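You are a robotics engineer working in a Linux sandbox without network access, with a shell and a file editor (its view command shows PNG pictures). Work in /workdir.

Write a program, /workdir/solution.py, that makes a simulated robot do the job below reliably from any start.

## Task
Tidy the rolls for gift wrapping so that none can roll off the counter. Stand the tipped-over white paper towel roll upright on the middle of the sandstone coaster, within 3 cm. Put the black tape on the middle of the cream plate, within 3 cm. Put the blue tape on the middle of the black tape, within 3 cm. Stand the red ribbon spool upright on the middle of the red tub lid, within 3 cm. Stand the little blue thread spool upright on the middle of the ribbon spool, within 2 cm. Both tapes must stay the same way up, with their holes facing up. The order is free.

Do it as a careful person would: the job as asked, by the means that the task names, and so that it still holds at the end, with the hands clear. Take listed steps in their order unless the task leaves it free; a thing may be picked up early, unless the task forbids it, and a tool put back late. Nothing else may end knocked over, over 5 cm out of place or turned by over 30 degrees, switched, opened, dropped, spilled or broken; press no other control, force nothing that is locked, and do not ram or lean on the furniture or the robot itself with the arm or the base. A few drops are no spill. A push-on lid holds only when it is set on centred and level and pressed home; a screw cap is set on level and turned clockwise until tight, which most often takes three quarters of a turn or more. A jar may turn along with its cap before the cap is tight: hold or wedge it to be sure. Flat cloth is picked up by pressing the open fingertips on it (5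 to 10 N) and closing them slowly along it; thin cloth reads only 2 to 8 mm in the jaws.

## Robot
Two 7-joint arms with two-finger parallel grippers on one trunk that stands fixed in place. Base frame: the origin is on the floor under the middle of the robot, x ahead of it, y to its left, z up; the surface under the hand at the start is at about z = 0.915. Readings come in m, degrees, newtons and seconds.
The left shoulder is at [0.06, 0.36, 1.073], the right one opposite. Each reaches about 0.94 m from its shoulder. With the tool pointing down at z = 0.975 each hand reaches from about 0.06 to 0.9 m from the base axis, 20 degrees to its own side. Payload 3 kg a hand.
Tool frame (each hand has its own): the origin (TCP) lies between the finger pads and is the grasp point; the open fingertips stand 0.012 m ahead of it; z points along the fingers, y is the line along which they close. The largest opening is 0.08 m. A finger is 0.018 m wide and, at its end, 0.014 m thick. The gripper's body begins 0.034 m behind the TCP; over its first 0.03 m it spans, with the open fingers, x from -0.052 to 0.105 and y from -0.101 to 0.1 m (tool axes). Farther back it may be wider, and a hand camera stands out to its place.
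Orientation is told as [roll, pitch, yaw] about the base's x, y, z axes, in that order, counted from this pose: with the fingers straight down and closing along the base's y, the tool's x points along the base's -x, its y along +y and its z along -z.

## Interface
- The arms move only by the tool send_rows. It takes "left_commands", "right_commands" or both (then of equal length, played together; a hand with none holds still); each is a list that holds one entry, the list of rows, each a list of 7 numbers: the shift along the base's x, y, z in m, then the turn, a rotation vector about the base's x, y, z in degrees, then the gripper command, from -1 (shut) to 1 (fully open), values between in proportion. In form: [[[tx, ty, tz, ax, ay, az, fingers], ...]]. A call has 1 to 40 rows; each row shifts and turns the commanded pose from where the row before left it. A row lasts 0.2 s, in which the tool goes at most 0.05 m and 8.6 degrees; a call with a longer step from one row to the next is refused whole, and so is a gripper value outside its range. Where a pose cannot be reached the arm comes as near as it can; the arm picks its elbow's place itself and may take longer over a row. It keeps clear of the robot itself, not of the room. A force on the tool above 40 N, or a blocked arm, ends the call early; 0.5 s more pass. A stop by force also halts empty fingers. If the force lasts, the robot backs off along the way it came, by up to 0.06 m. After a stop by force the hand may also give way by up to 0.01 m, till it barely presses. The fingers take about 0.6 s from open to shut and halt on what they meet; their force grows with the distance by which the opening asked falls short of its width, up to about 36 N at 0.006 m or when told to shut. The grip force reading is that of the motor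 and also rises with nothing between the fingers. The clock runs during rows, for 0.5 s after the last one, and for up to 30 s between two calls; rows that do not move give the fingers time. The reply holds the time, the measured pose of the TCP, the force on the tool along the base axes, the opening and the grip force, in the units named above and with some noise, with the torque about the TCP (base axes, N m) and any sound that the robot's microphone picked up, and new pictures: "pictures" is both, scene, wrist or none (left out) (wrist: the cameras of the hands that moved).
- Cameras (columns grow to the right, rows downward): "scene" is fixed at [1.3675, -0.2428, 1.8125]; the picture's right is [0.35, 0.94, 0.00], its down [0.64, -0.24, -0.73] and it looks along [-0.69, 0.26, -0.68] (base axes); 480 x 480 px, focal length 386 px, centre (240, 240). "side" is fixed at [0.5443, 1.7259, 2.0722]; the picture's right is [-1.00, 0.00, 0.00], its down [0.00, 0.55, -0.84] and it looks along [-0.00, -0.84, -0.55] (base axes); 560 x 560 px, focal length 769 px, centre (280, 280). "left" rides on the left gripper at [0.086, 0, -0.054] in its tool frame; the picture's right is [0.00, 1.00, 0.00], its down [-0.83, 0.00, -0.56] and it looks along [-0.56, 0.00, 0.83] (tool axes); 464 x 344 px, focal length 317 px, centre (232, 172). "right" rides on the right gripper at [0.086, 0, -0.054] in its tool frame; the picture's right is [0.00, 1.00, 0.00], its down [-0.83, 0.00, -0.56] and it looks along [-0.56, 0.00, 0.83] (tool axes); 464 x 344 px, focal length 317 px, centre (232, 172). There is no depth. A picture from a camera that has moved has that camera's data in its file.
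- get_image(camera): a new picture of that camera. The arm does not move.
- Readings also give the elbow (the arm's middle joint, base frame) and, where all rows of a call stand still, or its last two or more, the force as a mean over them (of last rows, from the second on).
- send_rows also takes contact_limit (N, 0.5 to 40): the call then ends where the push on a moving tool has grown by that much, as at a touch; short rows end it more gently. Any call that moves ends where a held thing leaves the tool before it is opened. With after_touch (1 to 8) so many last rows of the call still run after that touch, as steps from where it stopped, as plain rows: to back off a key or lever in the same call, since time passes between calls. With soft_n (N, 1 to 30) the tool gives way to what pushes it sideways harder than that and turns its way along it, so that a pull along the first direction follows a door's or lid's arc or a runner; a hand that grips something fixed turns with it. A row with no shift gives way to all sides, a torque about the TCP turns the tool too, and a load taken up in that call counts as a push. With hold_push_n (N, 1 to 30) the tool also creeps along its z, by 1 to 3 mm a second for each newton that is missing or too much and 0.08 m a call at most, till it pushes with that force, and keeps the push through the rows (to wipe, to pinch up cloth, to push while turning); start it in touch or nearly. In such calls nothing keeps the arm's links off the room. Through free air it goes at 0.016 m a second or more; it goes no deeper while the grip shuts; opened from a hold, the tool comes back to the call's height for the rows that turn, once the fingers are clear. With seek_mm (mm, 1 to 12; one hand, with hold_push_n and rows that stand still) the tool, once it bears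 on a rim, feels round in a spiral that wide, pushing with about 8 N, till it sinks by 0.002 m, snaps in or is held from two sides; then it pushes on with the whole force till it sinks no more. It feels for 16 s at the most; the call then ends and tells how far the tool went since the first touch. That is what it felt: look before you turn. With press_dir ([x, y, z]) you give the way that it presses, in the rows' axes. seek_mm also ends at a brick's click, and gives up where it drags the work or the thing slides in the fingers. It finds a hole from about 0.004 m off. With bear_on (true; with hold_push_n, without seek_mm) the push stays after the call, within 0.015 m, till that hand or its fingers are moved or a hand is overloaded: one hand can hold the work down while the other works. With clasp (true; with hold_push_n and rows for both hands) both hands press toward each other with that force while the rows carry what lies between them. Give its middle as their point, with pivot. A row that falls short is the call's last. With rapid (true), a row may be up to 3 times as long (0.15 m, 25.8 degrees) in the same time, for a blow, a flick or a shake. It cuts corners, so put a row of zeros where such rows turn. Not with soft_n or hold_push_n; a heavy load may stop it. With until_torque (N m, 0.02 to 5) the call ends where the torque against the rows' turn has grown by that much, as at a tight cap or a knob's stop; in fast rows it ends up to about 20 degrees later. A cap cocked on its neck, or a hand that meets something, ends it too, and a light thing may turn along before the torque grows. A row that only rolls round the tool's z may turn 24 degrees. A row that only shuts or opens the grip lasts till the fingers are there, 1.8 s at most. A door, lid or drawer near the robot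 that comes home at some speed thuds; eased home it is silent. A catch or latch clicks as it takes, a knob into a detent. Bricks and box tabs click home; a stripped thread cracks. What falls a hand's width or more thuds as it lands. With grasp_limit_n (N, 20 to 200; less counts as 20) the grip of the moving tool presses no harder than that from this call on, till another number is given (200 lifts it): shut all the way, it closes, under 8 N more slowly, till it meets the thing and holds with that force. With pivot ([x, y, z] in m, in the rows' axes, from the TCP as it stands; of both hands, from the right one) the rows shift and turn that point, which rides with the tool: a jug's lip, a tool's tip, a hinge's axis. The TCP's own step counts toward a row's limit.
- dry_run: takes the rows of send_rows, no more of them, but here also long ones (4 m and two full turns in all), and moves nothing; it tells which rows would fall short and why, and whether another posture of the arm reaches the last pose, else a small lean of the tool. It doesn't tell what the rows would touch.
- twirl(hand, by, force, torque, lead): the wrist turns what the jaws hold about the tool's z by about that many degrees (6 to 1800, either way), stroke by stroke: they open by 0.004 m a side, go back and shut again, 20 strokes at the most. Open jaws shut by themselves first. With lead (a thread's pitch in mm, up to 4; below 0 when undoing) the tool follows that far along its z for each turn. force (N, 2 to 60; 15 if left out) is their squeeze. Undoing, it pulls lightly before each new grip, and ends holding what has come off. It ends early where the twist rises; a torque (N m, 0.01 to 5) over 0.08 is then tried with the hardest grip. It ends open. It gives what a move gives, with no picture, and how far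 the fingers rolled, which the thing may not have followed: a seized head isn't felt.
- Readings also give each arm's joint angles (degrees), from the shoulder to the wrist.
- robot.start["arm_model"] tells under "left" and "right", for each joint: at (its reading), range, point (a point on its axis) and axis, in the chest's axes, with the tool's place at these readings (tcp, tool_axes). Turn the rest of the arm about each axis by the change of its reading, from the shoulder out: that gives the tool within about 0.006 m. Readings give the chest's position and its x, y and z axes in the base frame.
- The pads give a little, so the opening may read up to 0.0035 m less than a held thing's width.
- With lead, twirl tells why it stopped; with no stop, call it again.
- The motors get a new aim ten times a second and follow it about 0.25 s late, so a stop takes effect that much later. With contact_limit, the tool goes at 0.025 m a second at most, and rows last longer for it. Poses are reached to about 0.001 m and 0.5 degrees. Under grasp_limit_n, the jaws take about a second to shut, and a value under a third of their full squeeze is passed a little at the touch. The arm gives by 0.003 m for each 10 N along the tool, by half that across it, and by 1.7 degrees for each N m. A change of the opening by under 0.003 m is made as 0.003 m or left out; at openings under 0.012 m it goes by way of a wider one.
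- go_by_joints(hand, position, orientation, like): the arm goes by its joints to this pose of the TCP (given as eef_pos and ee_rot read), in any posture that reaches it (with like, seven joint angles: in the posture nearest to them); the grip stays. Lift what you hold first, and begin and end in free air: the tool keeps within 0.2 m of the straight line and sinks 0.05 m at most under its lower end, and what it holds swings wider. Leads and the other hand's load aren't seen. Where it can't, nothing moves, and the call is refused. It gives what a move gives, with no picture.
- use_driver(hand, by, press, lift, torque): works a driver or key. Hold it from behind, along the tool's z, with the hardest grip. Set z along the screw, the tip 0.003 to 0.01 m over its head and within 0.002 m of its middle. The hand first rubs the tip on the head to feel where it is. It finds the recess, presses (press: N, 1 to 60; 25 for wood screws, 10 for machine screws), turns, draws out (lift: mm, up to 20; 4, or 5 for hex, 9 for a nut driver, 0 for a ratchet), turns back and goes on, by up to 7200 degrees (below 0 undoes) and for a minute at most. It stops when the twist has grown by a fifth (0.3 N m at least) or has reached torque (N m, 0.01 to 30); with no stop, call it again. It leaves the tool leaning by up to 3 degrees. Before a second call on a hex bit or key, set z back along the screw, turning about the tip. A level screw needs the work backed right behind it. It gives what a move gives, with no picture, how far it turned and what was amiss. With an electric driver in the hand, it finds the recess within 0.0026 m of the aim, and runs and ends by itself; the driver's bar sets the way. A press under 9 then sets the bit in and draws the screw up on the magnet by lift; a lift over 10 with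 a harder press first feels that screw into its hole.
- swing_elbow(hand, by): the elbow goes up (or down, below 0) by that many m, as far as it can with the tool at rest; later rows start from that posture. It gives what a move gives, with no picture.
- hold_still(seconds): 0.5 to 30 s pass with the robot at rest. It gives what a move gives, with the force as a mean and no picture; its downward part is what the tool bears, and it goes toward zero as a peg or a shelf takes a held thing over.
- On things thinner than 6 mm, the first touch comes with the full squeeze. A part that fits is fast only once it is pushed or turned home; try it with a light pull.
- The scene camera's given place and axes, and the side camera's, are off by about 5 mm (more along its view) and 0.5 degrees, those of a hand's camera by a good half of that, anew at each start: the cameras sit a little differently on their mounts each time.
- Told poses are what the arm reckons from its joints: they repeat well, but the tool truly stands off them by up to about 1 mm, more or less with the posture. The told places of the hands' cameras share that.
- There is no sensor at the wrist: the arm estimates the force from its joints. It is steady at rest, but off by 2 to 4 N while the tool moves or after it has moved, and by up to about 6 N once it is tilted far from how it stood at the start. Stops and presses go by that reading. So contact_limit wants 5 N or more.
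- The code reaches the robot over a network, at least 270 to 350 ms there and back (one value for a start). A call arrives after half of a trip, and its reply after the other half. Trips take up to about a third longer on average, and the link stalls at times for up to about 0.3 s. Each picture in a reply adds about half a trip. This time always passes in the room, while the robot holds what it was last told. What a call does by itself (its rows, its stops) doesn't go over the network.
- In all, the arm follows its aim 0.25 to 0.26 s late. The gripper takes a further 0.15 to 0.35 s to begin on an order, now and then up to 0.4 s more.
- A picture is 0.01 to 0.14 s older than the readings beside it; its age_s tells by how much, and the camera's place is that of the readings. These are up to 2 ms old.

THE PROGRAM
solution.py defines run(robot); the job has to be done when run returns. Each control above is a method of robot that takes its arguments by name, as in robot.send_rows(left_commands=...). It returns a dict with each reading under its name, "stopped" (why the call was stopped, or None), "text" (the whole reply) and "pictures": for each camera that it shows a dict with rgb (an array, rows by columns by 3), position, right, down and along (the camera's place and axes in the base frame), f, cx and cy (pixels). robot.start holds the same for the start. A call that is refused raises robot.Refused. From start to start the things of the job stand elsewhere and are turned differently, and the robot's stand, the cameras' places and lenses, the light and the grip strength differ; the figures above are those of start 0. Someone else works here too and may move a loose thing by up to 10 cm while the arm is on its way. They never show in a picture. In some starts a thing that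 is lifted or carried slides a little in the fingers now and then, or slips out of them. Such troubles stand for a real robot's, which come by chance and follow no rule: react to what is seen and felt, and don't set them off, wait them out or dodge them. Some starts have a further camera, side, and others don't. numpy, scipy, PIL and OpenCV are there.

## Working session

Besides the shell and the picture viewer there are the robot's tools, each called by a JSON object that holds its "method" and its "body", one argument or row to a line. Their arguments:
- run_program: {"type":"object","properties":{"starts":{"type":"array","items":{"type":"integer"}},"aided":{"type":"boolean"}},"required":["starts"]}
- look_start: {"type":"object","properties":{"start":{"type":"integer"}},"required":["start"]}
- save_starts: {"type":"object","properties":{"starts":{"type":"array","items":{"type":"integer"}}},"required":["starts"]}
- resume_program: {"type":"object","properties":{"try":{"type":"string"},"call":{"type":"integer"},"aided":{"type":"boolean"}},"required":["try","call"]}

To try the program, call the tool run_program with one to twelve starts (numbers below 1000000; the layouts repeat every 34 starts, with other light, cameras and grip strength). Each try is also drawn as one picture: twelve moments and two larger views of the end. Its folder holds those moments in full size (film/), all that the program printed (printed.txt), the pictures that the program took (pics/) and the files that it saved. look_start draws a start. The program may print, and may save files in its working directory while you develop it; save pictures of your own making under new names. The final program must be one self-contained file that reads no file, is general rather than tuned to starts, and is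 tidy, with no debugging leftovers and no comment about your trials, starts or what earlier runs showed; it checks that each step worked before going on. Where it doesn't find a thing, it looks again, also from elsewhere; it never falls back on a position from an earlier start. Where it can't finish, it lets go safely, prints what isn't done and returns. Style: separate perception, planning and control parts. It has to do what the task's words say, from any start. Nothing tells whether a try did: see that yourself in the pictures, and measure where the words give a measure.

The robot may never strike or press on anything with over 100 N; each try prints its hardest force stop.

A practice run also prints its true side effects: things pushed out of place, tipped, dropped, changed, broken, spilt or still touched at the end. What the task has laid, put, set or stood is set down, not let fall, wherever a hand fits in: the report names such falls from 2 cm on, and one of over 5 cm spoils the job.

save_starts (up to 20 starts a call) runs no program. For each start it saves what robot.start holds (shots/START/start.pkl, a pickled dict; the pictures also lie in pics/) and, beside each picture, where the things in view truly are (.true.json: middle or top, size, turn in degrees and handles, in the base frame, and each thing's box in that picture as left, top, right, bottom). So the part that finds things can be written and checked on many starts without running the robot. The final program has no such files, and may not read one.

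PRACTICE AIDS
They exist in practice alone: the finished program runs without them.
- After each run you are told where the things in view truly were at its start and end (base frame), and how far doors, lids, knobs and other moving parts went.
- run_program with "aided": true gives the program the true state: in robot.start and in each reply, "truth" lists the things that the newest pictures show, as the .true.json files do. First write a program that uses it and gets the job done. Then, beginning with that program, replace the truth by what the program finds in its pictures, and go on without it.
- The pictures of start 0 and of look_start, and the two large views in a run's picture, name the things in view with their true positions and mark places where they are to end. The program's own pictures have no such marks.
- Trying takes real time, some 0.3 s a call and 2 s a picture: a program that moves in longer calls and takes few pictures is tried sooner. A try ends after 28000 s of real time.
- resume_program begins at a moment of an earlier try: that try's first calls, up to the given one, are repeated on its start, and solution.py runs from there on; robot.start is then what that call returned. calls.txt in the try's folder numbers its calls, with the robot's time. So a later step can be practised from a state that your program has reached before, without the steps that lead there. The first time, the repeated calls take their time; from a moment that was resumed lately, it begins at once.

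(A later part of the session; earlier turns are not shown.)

```bash
cd /workdir && cat src/c_things.py
```

```text
# ======================================================================================
# Perception: the things of the job
# ======================================================================================

@dataclass(frozen=True)
class Kind:
    """A round thing. A tape has a card core of radius `core`; a spool has `wound` between its ends."""
    name: str
    radius: float
    height: float
    colour: str
    core: float = 0.
    wound: str = None
    wound_radius: float = 0.
    squareness: float = 2.
    flat: bool = False

    @property
    def reach(self):
        return float(np.hypot(self.radius, self.height / 2))

    @property
    def colours(self):
        return (self.colour, self.wound) if self.wound else (self.colour,)


ROLL = Kind('paper towel roll', 0.035, 0.28, 'white')
COASTER = Kind('coaster', 0.05, 0.007, 'tan', flat=True)
BLACK_TAPE = Kind('black tape', 0.0575, 0.048, 'black', core=0.041)
BLUE_TAPE = Kind('blue tape', 0.056, 0.025, 'blue', core=0.041)
PLATE = Kind('plate', 0.092, 0.018, 'cream', flat=True)
RIBBON = Kind('ribbon spool', 0.034, 0.04, 'white', wound='red', wound_radius=0.031)
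THREAD = Kind('thread spool', 0.0145, 0.032, 'white', wound='blue', wound_radius=0.013)
LID = Kind('tub lid', 0.0795, 0.012, 'red', squareness=5.)

FLANGE = 0.003
PLATE_WELL = 0.0115
TUB_HEIGHT = 0.091


@dataclass(frozen=True, eq=False)
class Thing:
    """Where a thing is: its middle, its axis and (for the lid) its turn about that axis."""
    kind: Kind
    centre: np.ndarray
    axis: np.ndarray = field(default_factory=UP.copy)
    spin: float = 0.
    quality: float = 1.
    weight: float = 0.

    @property
    def lean(self):
        return float(np.degrees(np.arccos(min(1., abs(self.axis[2])))))

    @property
    def half_height(self):
        """How far it extends above and below its middle."""
        up = min(1., abs(self.axis[2]))
        return self.kind.height / 2 * up + self.kind.radius * np.sqrt(1 - up * up)

    @property
    def seat(self):
        """The middle of the face on which another thing can stand."""
        return self.centre + UP * (self.half_height - (PLATE_WELL if self.kind is PLATE else 0.))

    def rims(self, margin=0., count=16):
        """Points round both of its ends."""
        angles = np.linspace(0, 2 * np.pi, count, endpoint=False)[:, None]
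        a, b = across(self.axis)
        ring = (self.kind.radius + margin) * (np.cos(angles) * a + np.sin(angles) * b)
        end = self.axis * (self.kind.height / 2 + margin)
        return self.centre + np.r_[ring + end, ring - end]

    def resting_at(self, level):
        return replace(self, centre=np.r_[self.centre[:2], level + self.half_height])

    def into_tool(self, pose):
        return replace(self, centre=pose.to_tool(self.centre), axis=self.axis @ pose.R)

    def out_of_tool(self, pose):
        return replace(self, centre=pose.to_base(self.centre), axis=pose.R @ self.axis)


def ramp(x, low, high):
    return np.clip((x - low) / (high - low), 0, 1)


def counter_colour(shot):
    """The mean colour of the speckled counter in this shot; None where too little of it shows."""
    small = cv2.resize(shot.rgb, None, fx=0.5, fy=0.5, interpolation=cv2.INTER_AREA) + np.float32(1)
    mean = cv2.GaussianBlur(small, (0, 0), 5)
    grain = cv2.GaussianBlur(np.abs(small - cv2.GaussianBlur(small, (0, 0), 3))[..., 1], (0, 0), 5)
    r, g, b = np.moveaxis(mean, 2, 0)
    speckled = ((grain > 0.09 * g) & (r > 0.98 * g) & (r < 1.3 * g) & (b > 0.68 * g) & (b < 0.9 * r)
                & (cv2.erode(shot.usable, np.ones((21, 21), np.uint8))[::2, ::2] > 0))
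    return np.median(mean[speckled], axis=0) if speckled.mean() > 0.08 else None


def sort_colours(shot, counter):
    """For each colour name, how well each pixel fits it (0 to 255), relative to the counter.

    The counter may look dim from a shadow on it alone, which makes nothing else less black.
    """
    now = counter_colour(shot)
    exposure = 1. if now is None else float(now.mean() / counter.mean())
    ratio = cv2.GaussianBlur(shot.rgb, (0, 0), 0.7) / (counter * exposure).astype(np.float32)
    light = ratio.mean(axis=2)
    r, g, b = np.moveaxis(ratio / (light[..., None] + 0.03), 2, 0)
    cool = b - r
    colours = {
        'white': ramp(light, 1.0, 1.5) * ramp(cool, 0.09, 0.2) * ramp(cool, 0.7, 0.5),
        'cream': ramp(light, 0.95, 1.45) * ramp(cool, 0.02, 0.09) * ramp(cool, 0.45, 0.27),
        'tan': (ramp(cool, -0.05, -0.14) * ramp(r - g, 0.04, 0.11) * ramp(r - g, 0.38, 0.26)
                * ramp(light, 0.55, 0.8)),
        'blue': ramp(cool, 0.55, 0.95),
        'red': ramp(r - g, 0.6, 1.1),
        'black': ramp(light * exposure ** 0.5, 0.9, 0.55) * ramp(np.abs(cool - 0.25), 0.6, 0.4)}
    return {name: (255 * fit).astype(np.uint8) for name, fit in colours.items()}


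def colour_map(shot, names):
    """An image with the fit to any of the named colours in one channel and `usable` in the other."""
    if names not in shot.maps:
        fit = functools.reduce(cv2.add, (shot.colours[name] for name in names))
        shot.maps[names] = np.dstack([fit, shot.usable * np.uint8(255)])
    return shot.maps[names]


def sample(shot, names, points):
    """The fit to these colours at the points (rows by columns by 3), and which of them show."""
    pixels = np.clip(shot.project(points), -9, 9999).astype(np.float32)
    values = cv2.remap(colour_map(shot, names), pixels, None, cv2.INTER_LINEAR)
    return values[..., 0] * np.float32(1 / 255), values[..., 1] == 255


def dot(a, b):
    return np.einsum('...i,...i', a, b)


class Guesses:
    """Many guesses at the pose of a thing, to be compared with pictures all at once.

    `ground` names the colour of what it stands on: edges of that colour do not show.
    """

    def __init__(self, kind, centres, axes, spins=0., ground=None):
        self.kind, self.centres, self.ground = kind, centres, ground
        self.axes, self.spins = np.broadcast_to(axes, centres.shape), np.broadcast_to(spins, len(centres))

    def thing(self, index):
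        return Thing(self.kind, self.centres[index], self.axes[index].copy(), float(self.spins[index]))

    def edges(self, eye, count):
        """Yield (colours, points, tangents, a point on the coloured side, which points count)."""
        kind, centres, axes = self.kind, self.centres[:, None], self.axes[:, None]
        to_eye = eye - centres
        axes = axes * np.where(dot(to_eye, axes) < 0, -1, 1)[..., None]
        above = dot(to_eye, axes)
        a = unit(np.cross(np.where(np.abs(axes[..., 1:2]) < 0.9, [0., 1., 0.], [1., 0., 0.]), axes))
        angles = (np.arange(count) + 0.5)[:, None] * 2 * np.pi / count
        turned = angles - np.radians(self.spins)[:, None, None]
        out = (np.cos(angles) * a + np.sin(angles) * np.cross(axes, a)) / (
            np.abs(np.cos(turned)) ** kind.squareness
            + np.abs(np.sin(turned)) ** kind.squareness) ** (1 / kind.squareness)
        tangents = np.roll(out, 1, axis=1) - np.roll(out, -1, axis=1)
        face = centres + axes * kind.height / 2
        face_shows = np.broadcast_to(above > kind.height / 2, out.shape[:2])
        side_shows = dot(to_eye, out) > kind.radius

        def outline(radius, height):
            yield centres + axes * height / 2 + radius * out, tangents, side_shows != face_shows
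            yield centres - axes * height / 2 + radius * out, tangents, side_shows
            sideways = to_eye - axes * above[..., None]
            cosine = np.minimum(radius / (np.sqrt(dot(sideways, sideways)) + 1e-9), 1)[..., None]
            steps = int(np.ceil(count * height / (2 * np.pi * radius)))
            line = centres + ((np.arange(steps) + 0.5) / steps - 0.5)[:, None] * height * axes
            for sine in np.sqrt(1 - cosine ** 2), -np.sqrt(1 - cosine ** 2):
                flank = cosine * unit(sideways) + sine * np.cross(axes, unit(sideways))
                yield line + radius * flank, axes, np.repeat(cosine[..., 0] < 0.6, steps, axis=1)

        def behind_face(points):
            rays = points - eye
            hits = eye + rays * ((kind.height / 2 - above) / (dot(rays, axes) - 1e-9))[..., None]
            return face_shows[:, :1] & (dot(hits - face, hits - face) < (kind.radius + 0.002) ** 2)

        if not kind.flat and self.ground not in kind.colours:
            for points, along, counted in outline(kind.radius, kind.height):
                yield kind.colours, points, along, centres, counted
        if kind.wound and self.ground != kind.wound:
            for points, along, counted in outline(kind.wound_radius, kind.height - 2 * FLANGE):
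                yield (kind.wound,), points, along, centres, counted & ~behind_face(points)
        if kind.wound or kind.flat:
            counted = face_shows & (side_shows | (self.ground != kind.colour))
            yield (kind.colour,), face + kind.radius * out, tangents, face, counted
        if kind.core:
            yield (kind.colour,), face + kind.core * out, tangents, face + kind.radius * out, face_shows

    def contrast(self, shot, slack, count):
        """For each guess: the mean contrast along its edges, and the share of them that shows."""
        total = shown = wanted = 0
        for colours, points, tangents, inner, counted in self.edges(shot.origin, count):
            rays = points - shot.origin
            inward = unit(np.cross(tangents, rays))
            inward *= (np.sign(dot(inward, inner - points))
                       * np.maximum(slack, 1.2 * np.sqrt(dot(rays, rays)) / shot.f))[..., None]
            inside, inside_shows = sample(shot, colours, points + inward)
            outside, outside_shows = sample(shot, colours, points - inward)
            shows = counted & inside_shows & outside_shows
            total = total + np.sum((inside - outside) * shows, axis=1)
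            shown, wanted = shown + shows.sum(axis=1), wanted + counted.sum(axis=1)
        return total / (shown + 1e-6), shown / np.maximum(wanted, 0.75 * count)

    def evidence(self, shots, slack, count):
        """How strongly the shots speak for each guess. Some may have the thing hidden from them."""
        total = np.zeros(len(self.centres))
        for shot in shots:
            contrast, share = self.contrast(shot, slack, count)
            total += np.maximum((contrast - 0.15) * np.sqrt(share), -0.03)
        return total


def showing(shots, centre, radius):
    """The shots in which some of this ball may show."""
    def shows(shot):
        depth = (centre - shot.origin) @ shot.axes[2]
        off = np.abs(shot.project(centre) - shot.centre) - shot.centre
        return depth > -radius and (depth < radius or off.max() < 1.3 * radius * shot.f / depth)
    return [shot for shot in shots if shows(shot)]


def judged(thing, shots, ground=None):
    """The thing with its quality (its contrast in the best shot) and the weight of all evidence."""
    guess = Guesses(thing.kind, thing.centre[None], thing.axis, thing.spin, ground)
    slack = min(0.003, thing.kind.radius / 9)
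    fits = [guess.contrast(shot, slack, 48) for shot in shots]
    quality = max([float(contrast[0] * min(1, share[0] / 0.3)) for contrast, share in fits] + [0.])
    return replace(thing, quality=quality, weight=float(guess.evidence(shots, slack, 48)[0]))


def weightiest(fits):
    return max(fits, key=lambda fit: fit.weight, default=None)


def refine(thing, shots, shifts, tilts=(), spread=0.008, ground=None):
    """Improve a guess by shifts along and tilts about the given directions."""
    kind, random = thing.kind, np.random.default_rng(0)
    shots = showing(shots, thing.centre, kind.reach + spread)
    shifts, tilts = np.reshape(shifts, (-1, 3)), np.reshape(tilts, (-1, 3))
    spins = kind.squareness > 2
    count = len(shifts) + len(tilts) + spins

    def guesses(x):
        tilt = x[:, len(shifts):len(shifts) + len(tilts)] @ tilts / kind.reach
        return Guesses(kind, thing.centre + x[:, :len(shifts)] @ shifts,
                       unit(thing.axis + np.cross(tilt, thing.axis)),
                       thing.spin + 2 * np.degrees(x[:, -1] / kind.reach) * spins, ground)

    mean, cover = np.zeros(count), np.eye(count) * spread ** 2
    for slack in np.geomspace(0.6 * spread, 0.001, 3 + count):
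        x = np.r_[[mean], random.multivariate_normal(mean, cover, 25 * count)]
        best = x[np.argsort(-guesses(x).evidence(shots, slack, 32))[:3 * count]]
        mean, cover = best.mean(axis=0), 1.5 * np.cov(best.T) + np.eye(count) * (0.3 * slack) ** 2
    return judged(guesses(mean[None]).thing(0), shots, ground)


def between_ends(thing, shots):
    """A long thing fits nearly as well anywhere along its axis, so its ends are sought by themselves."""
    slides = np.linspace(-0.5, 0.5, 57)[:, None] * thing.kind.height
    guesses = Guesses(thing.kind, thing.centre + slides * thing.axis, thing.axis)
    return guesses.thing(np.argmax(guesses.evidence(shots, 0.005, 16)))


def propped(roll, shots):
    """The best guess at a roll that has an end on the counter where this one has, but leans on something."""
    axes = np.array([np.cos(rise) * heading(angle) + np.sin(rise) * UP
                     for rise in np.radians(range(4, 80, 4)) for angle in range(0, 360, 4)])
    raised = UP * (COUNTER_Z + ROLL.radius * np.sqrt(1 - axes[:, 2:] ** 2)) + axes * ROLL.height / 2
    ends = [(roll.centre + side * roll.axis * ROLL.height / 2) * [1, 1, 0] for side in (-1, 1)]
    guesses = Guesses(ROLL, np.concatenate([end + raised for end in ends]), np.r_[axes, axes])
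    return guesses.thing(np.argmax(guesses.evidence(shots, 0.012, 16)))


def promising(kind, axis, centres, shots, keep):
    """Those of the centres at which the shots best show the thing's colours, and others round it.

    One side of the plate may be hidden by a tape that stands on it.
    """
    a, b = across(axis)
    ring = kind.radius * (0.5 if kind.wound else 0.85)
    if axis[2] > 0.5 and kind is not ROLL:
        inner = [ring * out + axis * kind.height / 2 for out in (a, b, -a, -b)]
        outer = [1.6 * kind.radius * out + axis * kind.height / 2 for out in (a, b, -a, -b)]
    else:
        inner = [axis * kind.height * along for along in (-0.4, -0.15, 0.15, 0.4)]
        outer = [1.6 * kind.radius * out + inner[end] for out in (a, -a) for end in (0, -1)]
    total, views = np.zeros(len(centres)), np.full(len(centres), 0.5)
    for part in np.array_split(np.arange(len(centres)), len(centres) // 10000 + 1):
        points = centres[part, None] + np.array(inner + outer)
        for shot in shots:
            fit, shows = sample(shot, kind.colours, points)
            inside = np.sort(np.where(shows, fit, 0.75)[:, :4], axis=1)[:, int(kind is PLATE):]
            total[part] += (inside.prod(axis=1) * shows[:, :4].any(axis=1)
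                            * (1.05 - np.where(shows, fit, 0.3)[:, 4:].mean(axis=1)))
            views[part] += shows[:, :4].any(axis=1)
    order = np.argsort(-total / views)[:keep]
    return centres[order[total[order] > 0.002]]


def search(kind, shots, level, middle, extent, lying=False, ground=None):
    """The best fit of a thing that stands or lies on this level near `middle`, or None."""
    step = min(0.01, kind.radius / 3.5)
    z = level + (kind.radius if lying else kind.height / 2)
    x, y = np.meshgrid(*(m + np.arange(-e, e + step / 2, step)
                         for m, e in zip(middle, np.broadcast_to(extent, 2))))
    centres = np.c_[x.ravel(), y.ravel(), np.full(x.size, z)]
    shots = showing(shots, np.r_[middle[:2], z], 1.4 * np.max(extent) + kind.reach)
    axes = [heading(a) for a in range(0, 180, 9 if kind is ROLL else 18)] if lying else [UP]
    options = []
    for axis in axes:
        kept = promising(kind, axis, centres, shots, 60 if lying else 500)
        options += [np.c_[kept, np.tile([*axis, spin], (len(kept), 1))]
                    for spin in ((0, 22, 45, 67) if kind.squareness > 2 else (0,))]
    options = np.concatenate(options)
    if not len(options):
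        return None
    guesses = Guesses(kind, options[:, :3], options[:, 3:6], options[:, 6], ground)
    scores = guesses.evidence(shots, 0.7 * step, 16)
    fits, enough = [], max(0.03, 0.5 * scores.max())
    while len(fits) < 3 and scores.max() > enough:
        guess = guesses.thing(np.argmax(scores))
        fit = refine(guess, shots, np.eye(3)[:2], [UP] * lying, 0.8 * step, ground)
        if lying and kind is ROLL:
            fit = refine(between_ends(fit, shots), shots, np.eye(3)[:2], [UP], 0.004, ground)
        fits.append(fit)
        scores[np.linalg.norm(guesses.centres - guess.centre, axis=1) < min(kind.radius, 0.03)] = -1
    return weightiest(fits)
```

```bash
cd /workdir && cat src/d_sight.py; python -m pyflakes solution.py 2>&1 | head
```

```text
# ======================================================================================
# Perception: taking pictures and keeping track of the things
# ======================================================================================

GOOD_FIT = 0.45         # the quality that a thing needs to count as found
FAIR_FIT = 0.3          # and to count as still being where it was
ENOUGH_WEIGHT = 0.22    # the weight of evidence that it needs to count as found
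SURE_WEIGHT = 0.35      # and to correct its place by a little
BASES = (PLATE, COASTER, LID, BLACK_TAPE, BLUE_TAPE, RIBBON)
MOVABLE = (BLACK_TAPE, BLUE_TAPE, RIBBON, THREAD, ROLL)
# A finger from the side: (outward from its pad, along the tool).
FINGER_OUTLINE = ((-0.002, 0.014), (0.017, 0.014), (-0.002, -0.008), (0.005, -0.034),
                  (0.03, -0.034), (0.03, -0.018))


class Cameras:
    """Takes shots that are corrected for each camera's mount and colour cast."""

    def __init__(self, rig):
        self.rig = rig
        self.fixed = [name for name in rig.reading['pictures'] if name not in HANDS]
        self.names = [*HANDS, *self.fixed]
        self.mounts, self.counter = {}, {}

    def raw(self, camera):
        """A new shot in which the robot's own arms and fingers are marked as in the way."""
        shot = Shot(camera, self.rig.robot.get_image(camera=camera)['pictures'][camera])
        for hand in HANDS:
            if hand != camera:
                shot.hide_balls(*self.rig.balls(hand))
                continue
            pad = self.rig.opening(hand) / 2
            finger = np.array([[x, pad + y, z] for x in (-0.012, 0.012) for y, z in FINGER_OUTLINE])
            for side in (-1, 1):
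                shot.hide(self.rig.pose(hand).to_base(finger * [1, side, 1]))
        return shot

    def corrected(self, shot):
        shot = shot.remounted(self.mounts[shot.camera])
        shot.colours = sort_colours(shot, self.counter[shot.camera])
        return shot

    def take_one(self, camera):
        return self.corrected(self.raw(camera))

    def take(self, cameras):
        return [self.take_one(camera) for camera in cameras]

    def calibrated(self, shots):
        """Learn the mounts and colour casts from these raw shots, and return them corrected."""
        self.mounts = calibrate(shots)
        for camera in self.mounts:
            mine = [shot for shot in shots if shot.camera == camera]
            colours = [colour for colour in map(counter_colour, mine) if colour is not None]
            self.counter[camera] = np.median(colours or [mine[0].rgb.mean(axis=(0, 1))], axis=0)
        return [self.corrected(shot) for shot in shots]


def rests_on(thing, base):
    return (thing.kind in MOVABLE and thing.kind is not base.kind and thing.centre[2] > base.centre[2]
            and gap(thing.centre, base.centre) < base.kind.radius
            and abs(thing.centre[2] - thing.half_height - base.seat[2]) < 0.012)


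def toward_top(roll, before):
    """The lying roll with its axis toward its top.

    Its ends look alike, so the one farther from its last foot, or from the robot, counts as that.
    """
    foot = before.centre - before.axis * ROLL.height / 2 if before else np.zeros(3)
    return replace(roll, axis=roll.axis * np.copysign(1, roll.axis @ (roll.centre - foot)))


class Scene:
    """Where the things that are not in a hand were last seen, and which of them are in doubt."""

    def __init__(self, rig):
        self.rig, self.things, self.lost = rig, {}, set()

    def pile_on(self, base):
        """The things that rest on this one, or on those."""
        first = [thing for thing in self.things.values() if rests_on(thing, base)]
        return first + [thing for lower in first for thing in self.pile_on(lower)]

    def base_of(self, thing):
        return next((base for base in self.things.values() if rests_on(thing, base)), None)

    def note(self, thing):
        """Keep a sighting. What stood on the thing has moved with it; what was under it may have."""
        before = self.things.get(thing.kind)
        if thing.kind is ROLL and thing.lean > 55:
            thing = toward_top(thing, before)
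        if before and gap(before.centre, thing.centre) > 0.015:
            for upper in self.pile_on(before):
                self.things[upper.kind] = replace(upper, centre=upper.centre + thing.centre - before.centre)
            if self.base_of(before):
                self.lost.add(self.base_of(before).kind)
        self.things[thing.kind] = thing
        self.lost.discard(thing.kind)
        return thing

    def clear_view(self, shots, kind):
        """The shots without what is held, and without the things that stand on this one."""
        bodies = [held.rims(0.004) for held in map(self.rig.held, HANDS) if held]
        if kind in self.things:
            bodies += [thing.rims(0.002) for thing in self.pile_on(self.things[kind])]
        return [shot.without(bodies) for shot in shots]

    def ground(self, thing):
        base = self.base_of(thing)
        return base.kind.colour if base else None

    def candidates(self, kind, shots, middle, extent):
        """The best fit on the counter and on each thing there, both standing and lying."""
        if kind not in MOVABLE:
            return [search(kind, shots, COUNTER_Z + TUB_HEIGHT * (kind is LID), middle, extent)]
        above = [thing.kind for thing in self.pile_on(self.things[kind])] if kind in self.things else []
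        bases = [base for base in self.things.values()
                 if base.kind in BASES and base.kind not in above + [kind] and base.lean < 20
                 and np.all(np.abs(base.centre - middle)[:2] < np.add(extent, base.kind.radius))]
        solid = [base for base in bases if base.kind.core < kind.radius]
        fits = []
        for lying in (False,) if kind.core else (False, True):
            fit = search(kind, shots, COUNTER_Z, middle, extent, lying)
            if fit and all(gap(fit.centre, base.centre) > base.kind.radius - 0.01 for base in solid):
                fits.append(fit)
            for base in bases:
                fit = search(kind, shots, base.seat[2], base.centre, base.kind.radius,
                             lying, base.kind.colour)
                if fit and rests_on(fit, base):
                    fits.append(fit)
        return fits

    def find(self, kind, shots, middle, extent):
        """Search a region for a thing in any posture. Returns it, or None."""
        shots = self.clear_view(shots, kind)
        fits = [fit for fit in self.candidates(kind, shots, np.r_[middle[:2], 0], extent)
                if fit and fit.quality > GOOD_FIT and fit.weight > ENOUGH_WEIGHT]
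        if not fits:
            self.lost.add(kind)
            return None
        return self.note(weightiest(fits))

    def nearby(self, known, shots):
        """The best fit close to where a thing was. Too little tells a lying roll's place along its axis."""
        ground, lying = self.ground(known), known.lean > 55
        shifts = [unit(np.cross(known.axis, UP))] if lying and known.kind is ROLL else np.eye(3)[:2]
        refined = refine(known, shots, shifts, [UP] * lying, 0.005, ground)
        return weightiest([refined, judged(known, shots, ground)])

    def confirm(self, kind, shots):
        """Check that a thing stands as it was left. It is in doubt if another fit is clearly better."""
        shots = self.clear_view(shots, kind)
        near = self.nearby(self.things[kind], shots)
        rivals = filter(None, self.candidates(kind, shots, near.centre, 0.05))
        if near.quality > FAIR_FIT and all(rival.weight < 1.3 * near.weight + 0.05 for rival in rivals):
            self.note(near)
        else:
            self.lost.add(kind)

    def track(self, kind, shots):
        """Look for a thing where it was, or slid from there. Returns it, or None."""
        known, shots = self.things[kind], self.clear_view(shots, kind)
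        near, level = self.nearby(known, shots), known.centre[2] - known.half_height
        slid = search(kind, shots, level, known.centre, 0.13, known.lean > 55, self.ground(known))
        if (slid and slid.quality > GOOD_FIT and slid.weight > 1.25 * near.weight + 0.03
                and (slid.weight > SURE_WEIGHT or gap(slid.centre, known.centre) > 0.025)):
            return self.note(slid)
        if near.quality > FAIR_FIT:
            return self.note(near if near.weight > SURE_WEIGHT else known)
        self.lost.add(kind)
        return None

    def look_closely(self, kind, shots):
        """Fit a thing's height and lean too, in case it has come to rest aslant on something."""
        known, shots = self.things[kind], self.clear_view(shots, kind)
        ground = self.ground(known)
        known = judged(known, shots, ground)
        guesses = [known, propped(known, shots)] if kind is ROLL else [known]
        free = weightiest([refine(guess, shots, np.eye(3), across(guess.axis), 0.01, ground)
                           for guess in guesses])
        if free.weight > 1.2 * known.weight + 0.05:
            self.things[kind] = free


def edge_along(shot, middles, directions, inward):
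    """How clearly a shot shows lines of the roll's length as edges of something plain that lies inward."""
    normals = np.cross(directions, middles - shot.origin)
    normals = unit((normals * dot(normals, inward)[:, None]) @ shot.axes[:2].T)[:, None]
    points = middles[:, None] + np.linspace(-0.47, 0.47, 48)[:, None] * ROLL.height * directions[:, None]
    pixels = np.clip(shot.project(points), -99, 9999)
    image = np.dstack([np.sqrt(cv2.GaussianBlur(shot.rgb.astype(np.float32), (0, 0), 0.7)), shot.usable])
    outside, rim, inside = (cv2.remap(image, (pixels + by * normals).astype(np.float32), None,
                                      cv2.INTER_LINEAR) for by in (-1.5, 1.5, 4.5))
    lengths = np.minimum(np.linalg.norm(np.gradient(pixels, axis=1), axis=2), 9)
    lengths *= outside[..., 3] * inside[..., 3] == 1
    edge, grain = (np.tanh(np.linalg.norm(rim - beside, axis=2) / 2) for beside in (outside, inside))
    return np.sum((edge - grain) * lengths, axis=1) / (lengths.sum(axis=1) + 40)


def seen_in_jaws(shots, pose, roll, opening):
    """The held roll, turned about the pads as its flanks show it; unchanged if they hardly show."""
    deeper = np.cross(roll.axis, [0, 1, 0])
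    tilts, depths = np.meshgrid(np.arange(-45, 45.1, 0.5), np.arange(-0.02, 0.021, 0.001), indexing='ij')
    turns = Rotation.from_rotvec(tilts.reshape(-1, 1) * [0, 1, 0], degrees=True)
    centres, axes = turns.apply(roll.centre + depths.reshape(-1, 1) * deeper), turns.apply(roll.axis)
    middles, directions = pose.to_base(centres), axes @ pose.R.T
    # The jaws squeeze it into an oval, which has these two half axes.
    long, short = np.cross(directions, pose.R[:, 1]) * ROLL.radius, pose.R[:, 1] * (opening / 2 + 0.001)
    scores = -0.008 * np.abs(tilts)
    for shot, side in itertools.product(shots, (-1, 1)):
        x, y = (dot(shot.origin - middles, half) / dot(half, half) for half in (long, short))
        angles = np.arctan2(y, x) + side * np.arccos(np.minimum(1 / np.hypot(x, y), 1))
        flanks = np.cos(angles)[:, None] * long + np.sin(angles)[:, None] * short
        clear = edge_along(shot, middles + flanks, directions, -flanks).reshape(tilts.shape)
        scores += ndimage.maximum_filter1d(clear, 3, axis=1) + 0.2 * clear
    best = np.argmax(scores)
    return Thing(ROLL, centres[best], axes[best]) if scores.flat[best] > 0.7 else roll
python3.13: No module named pyflakes
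```

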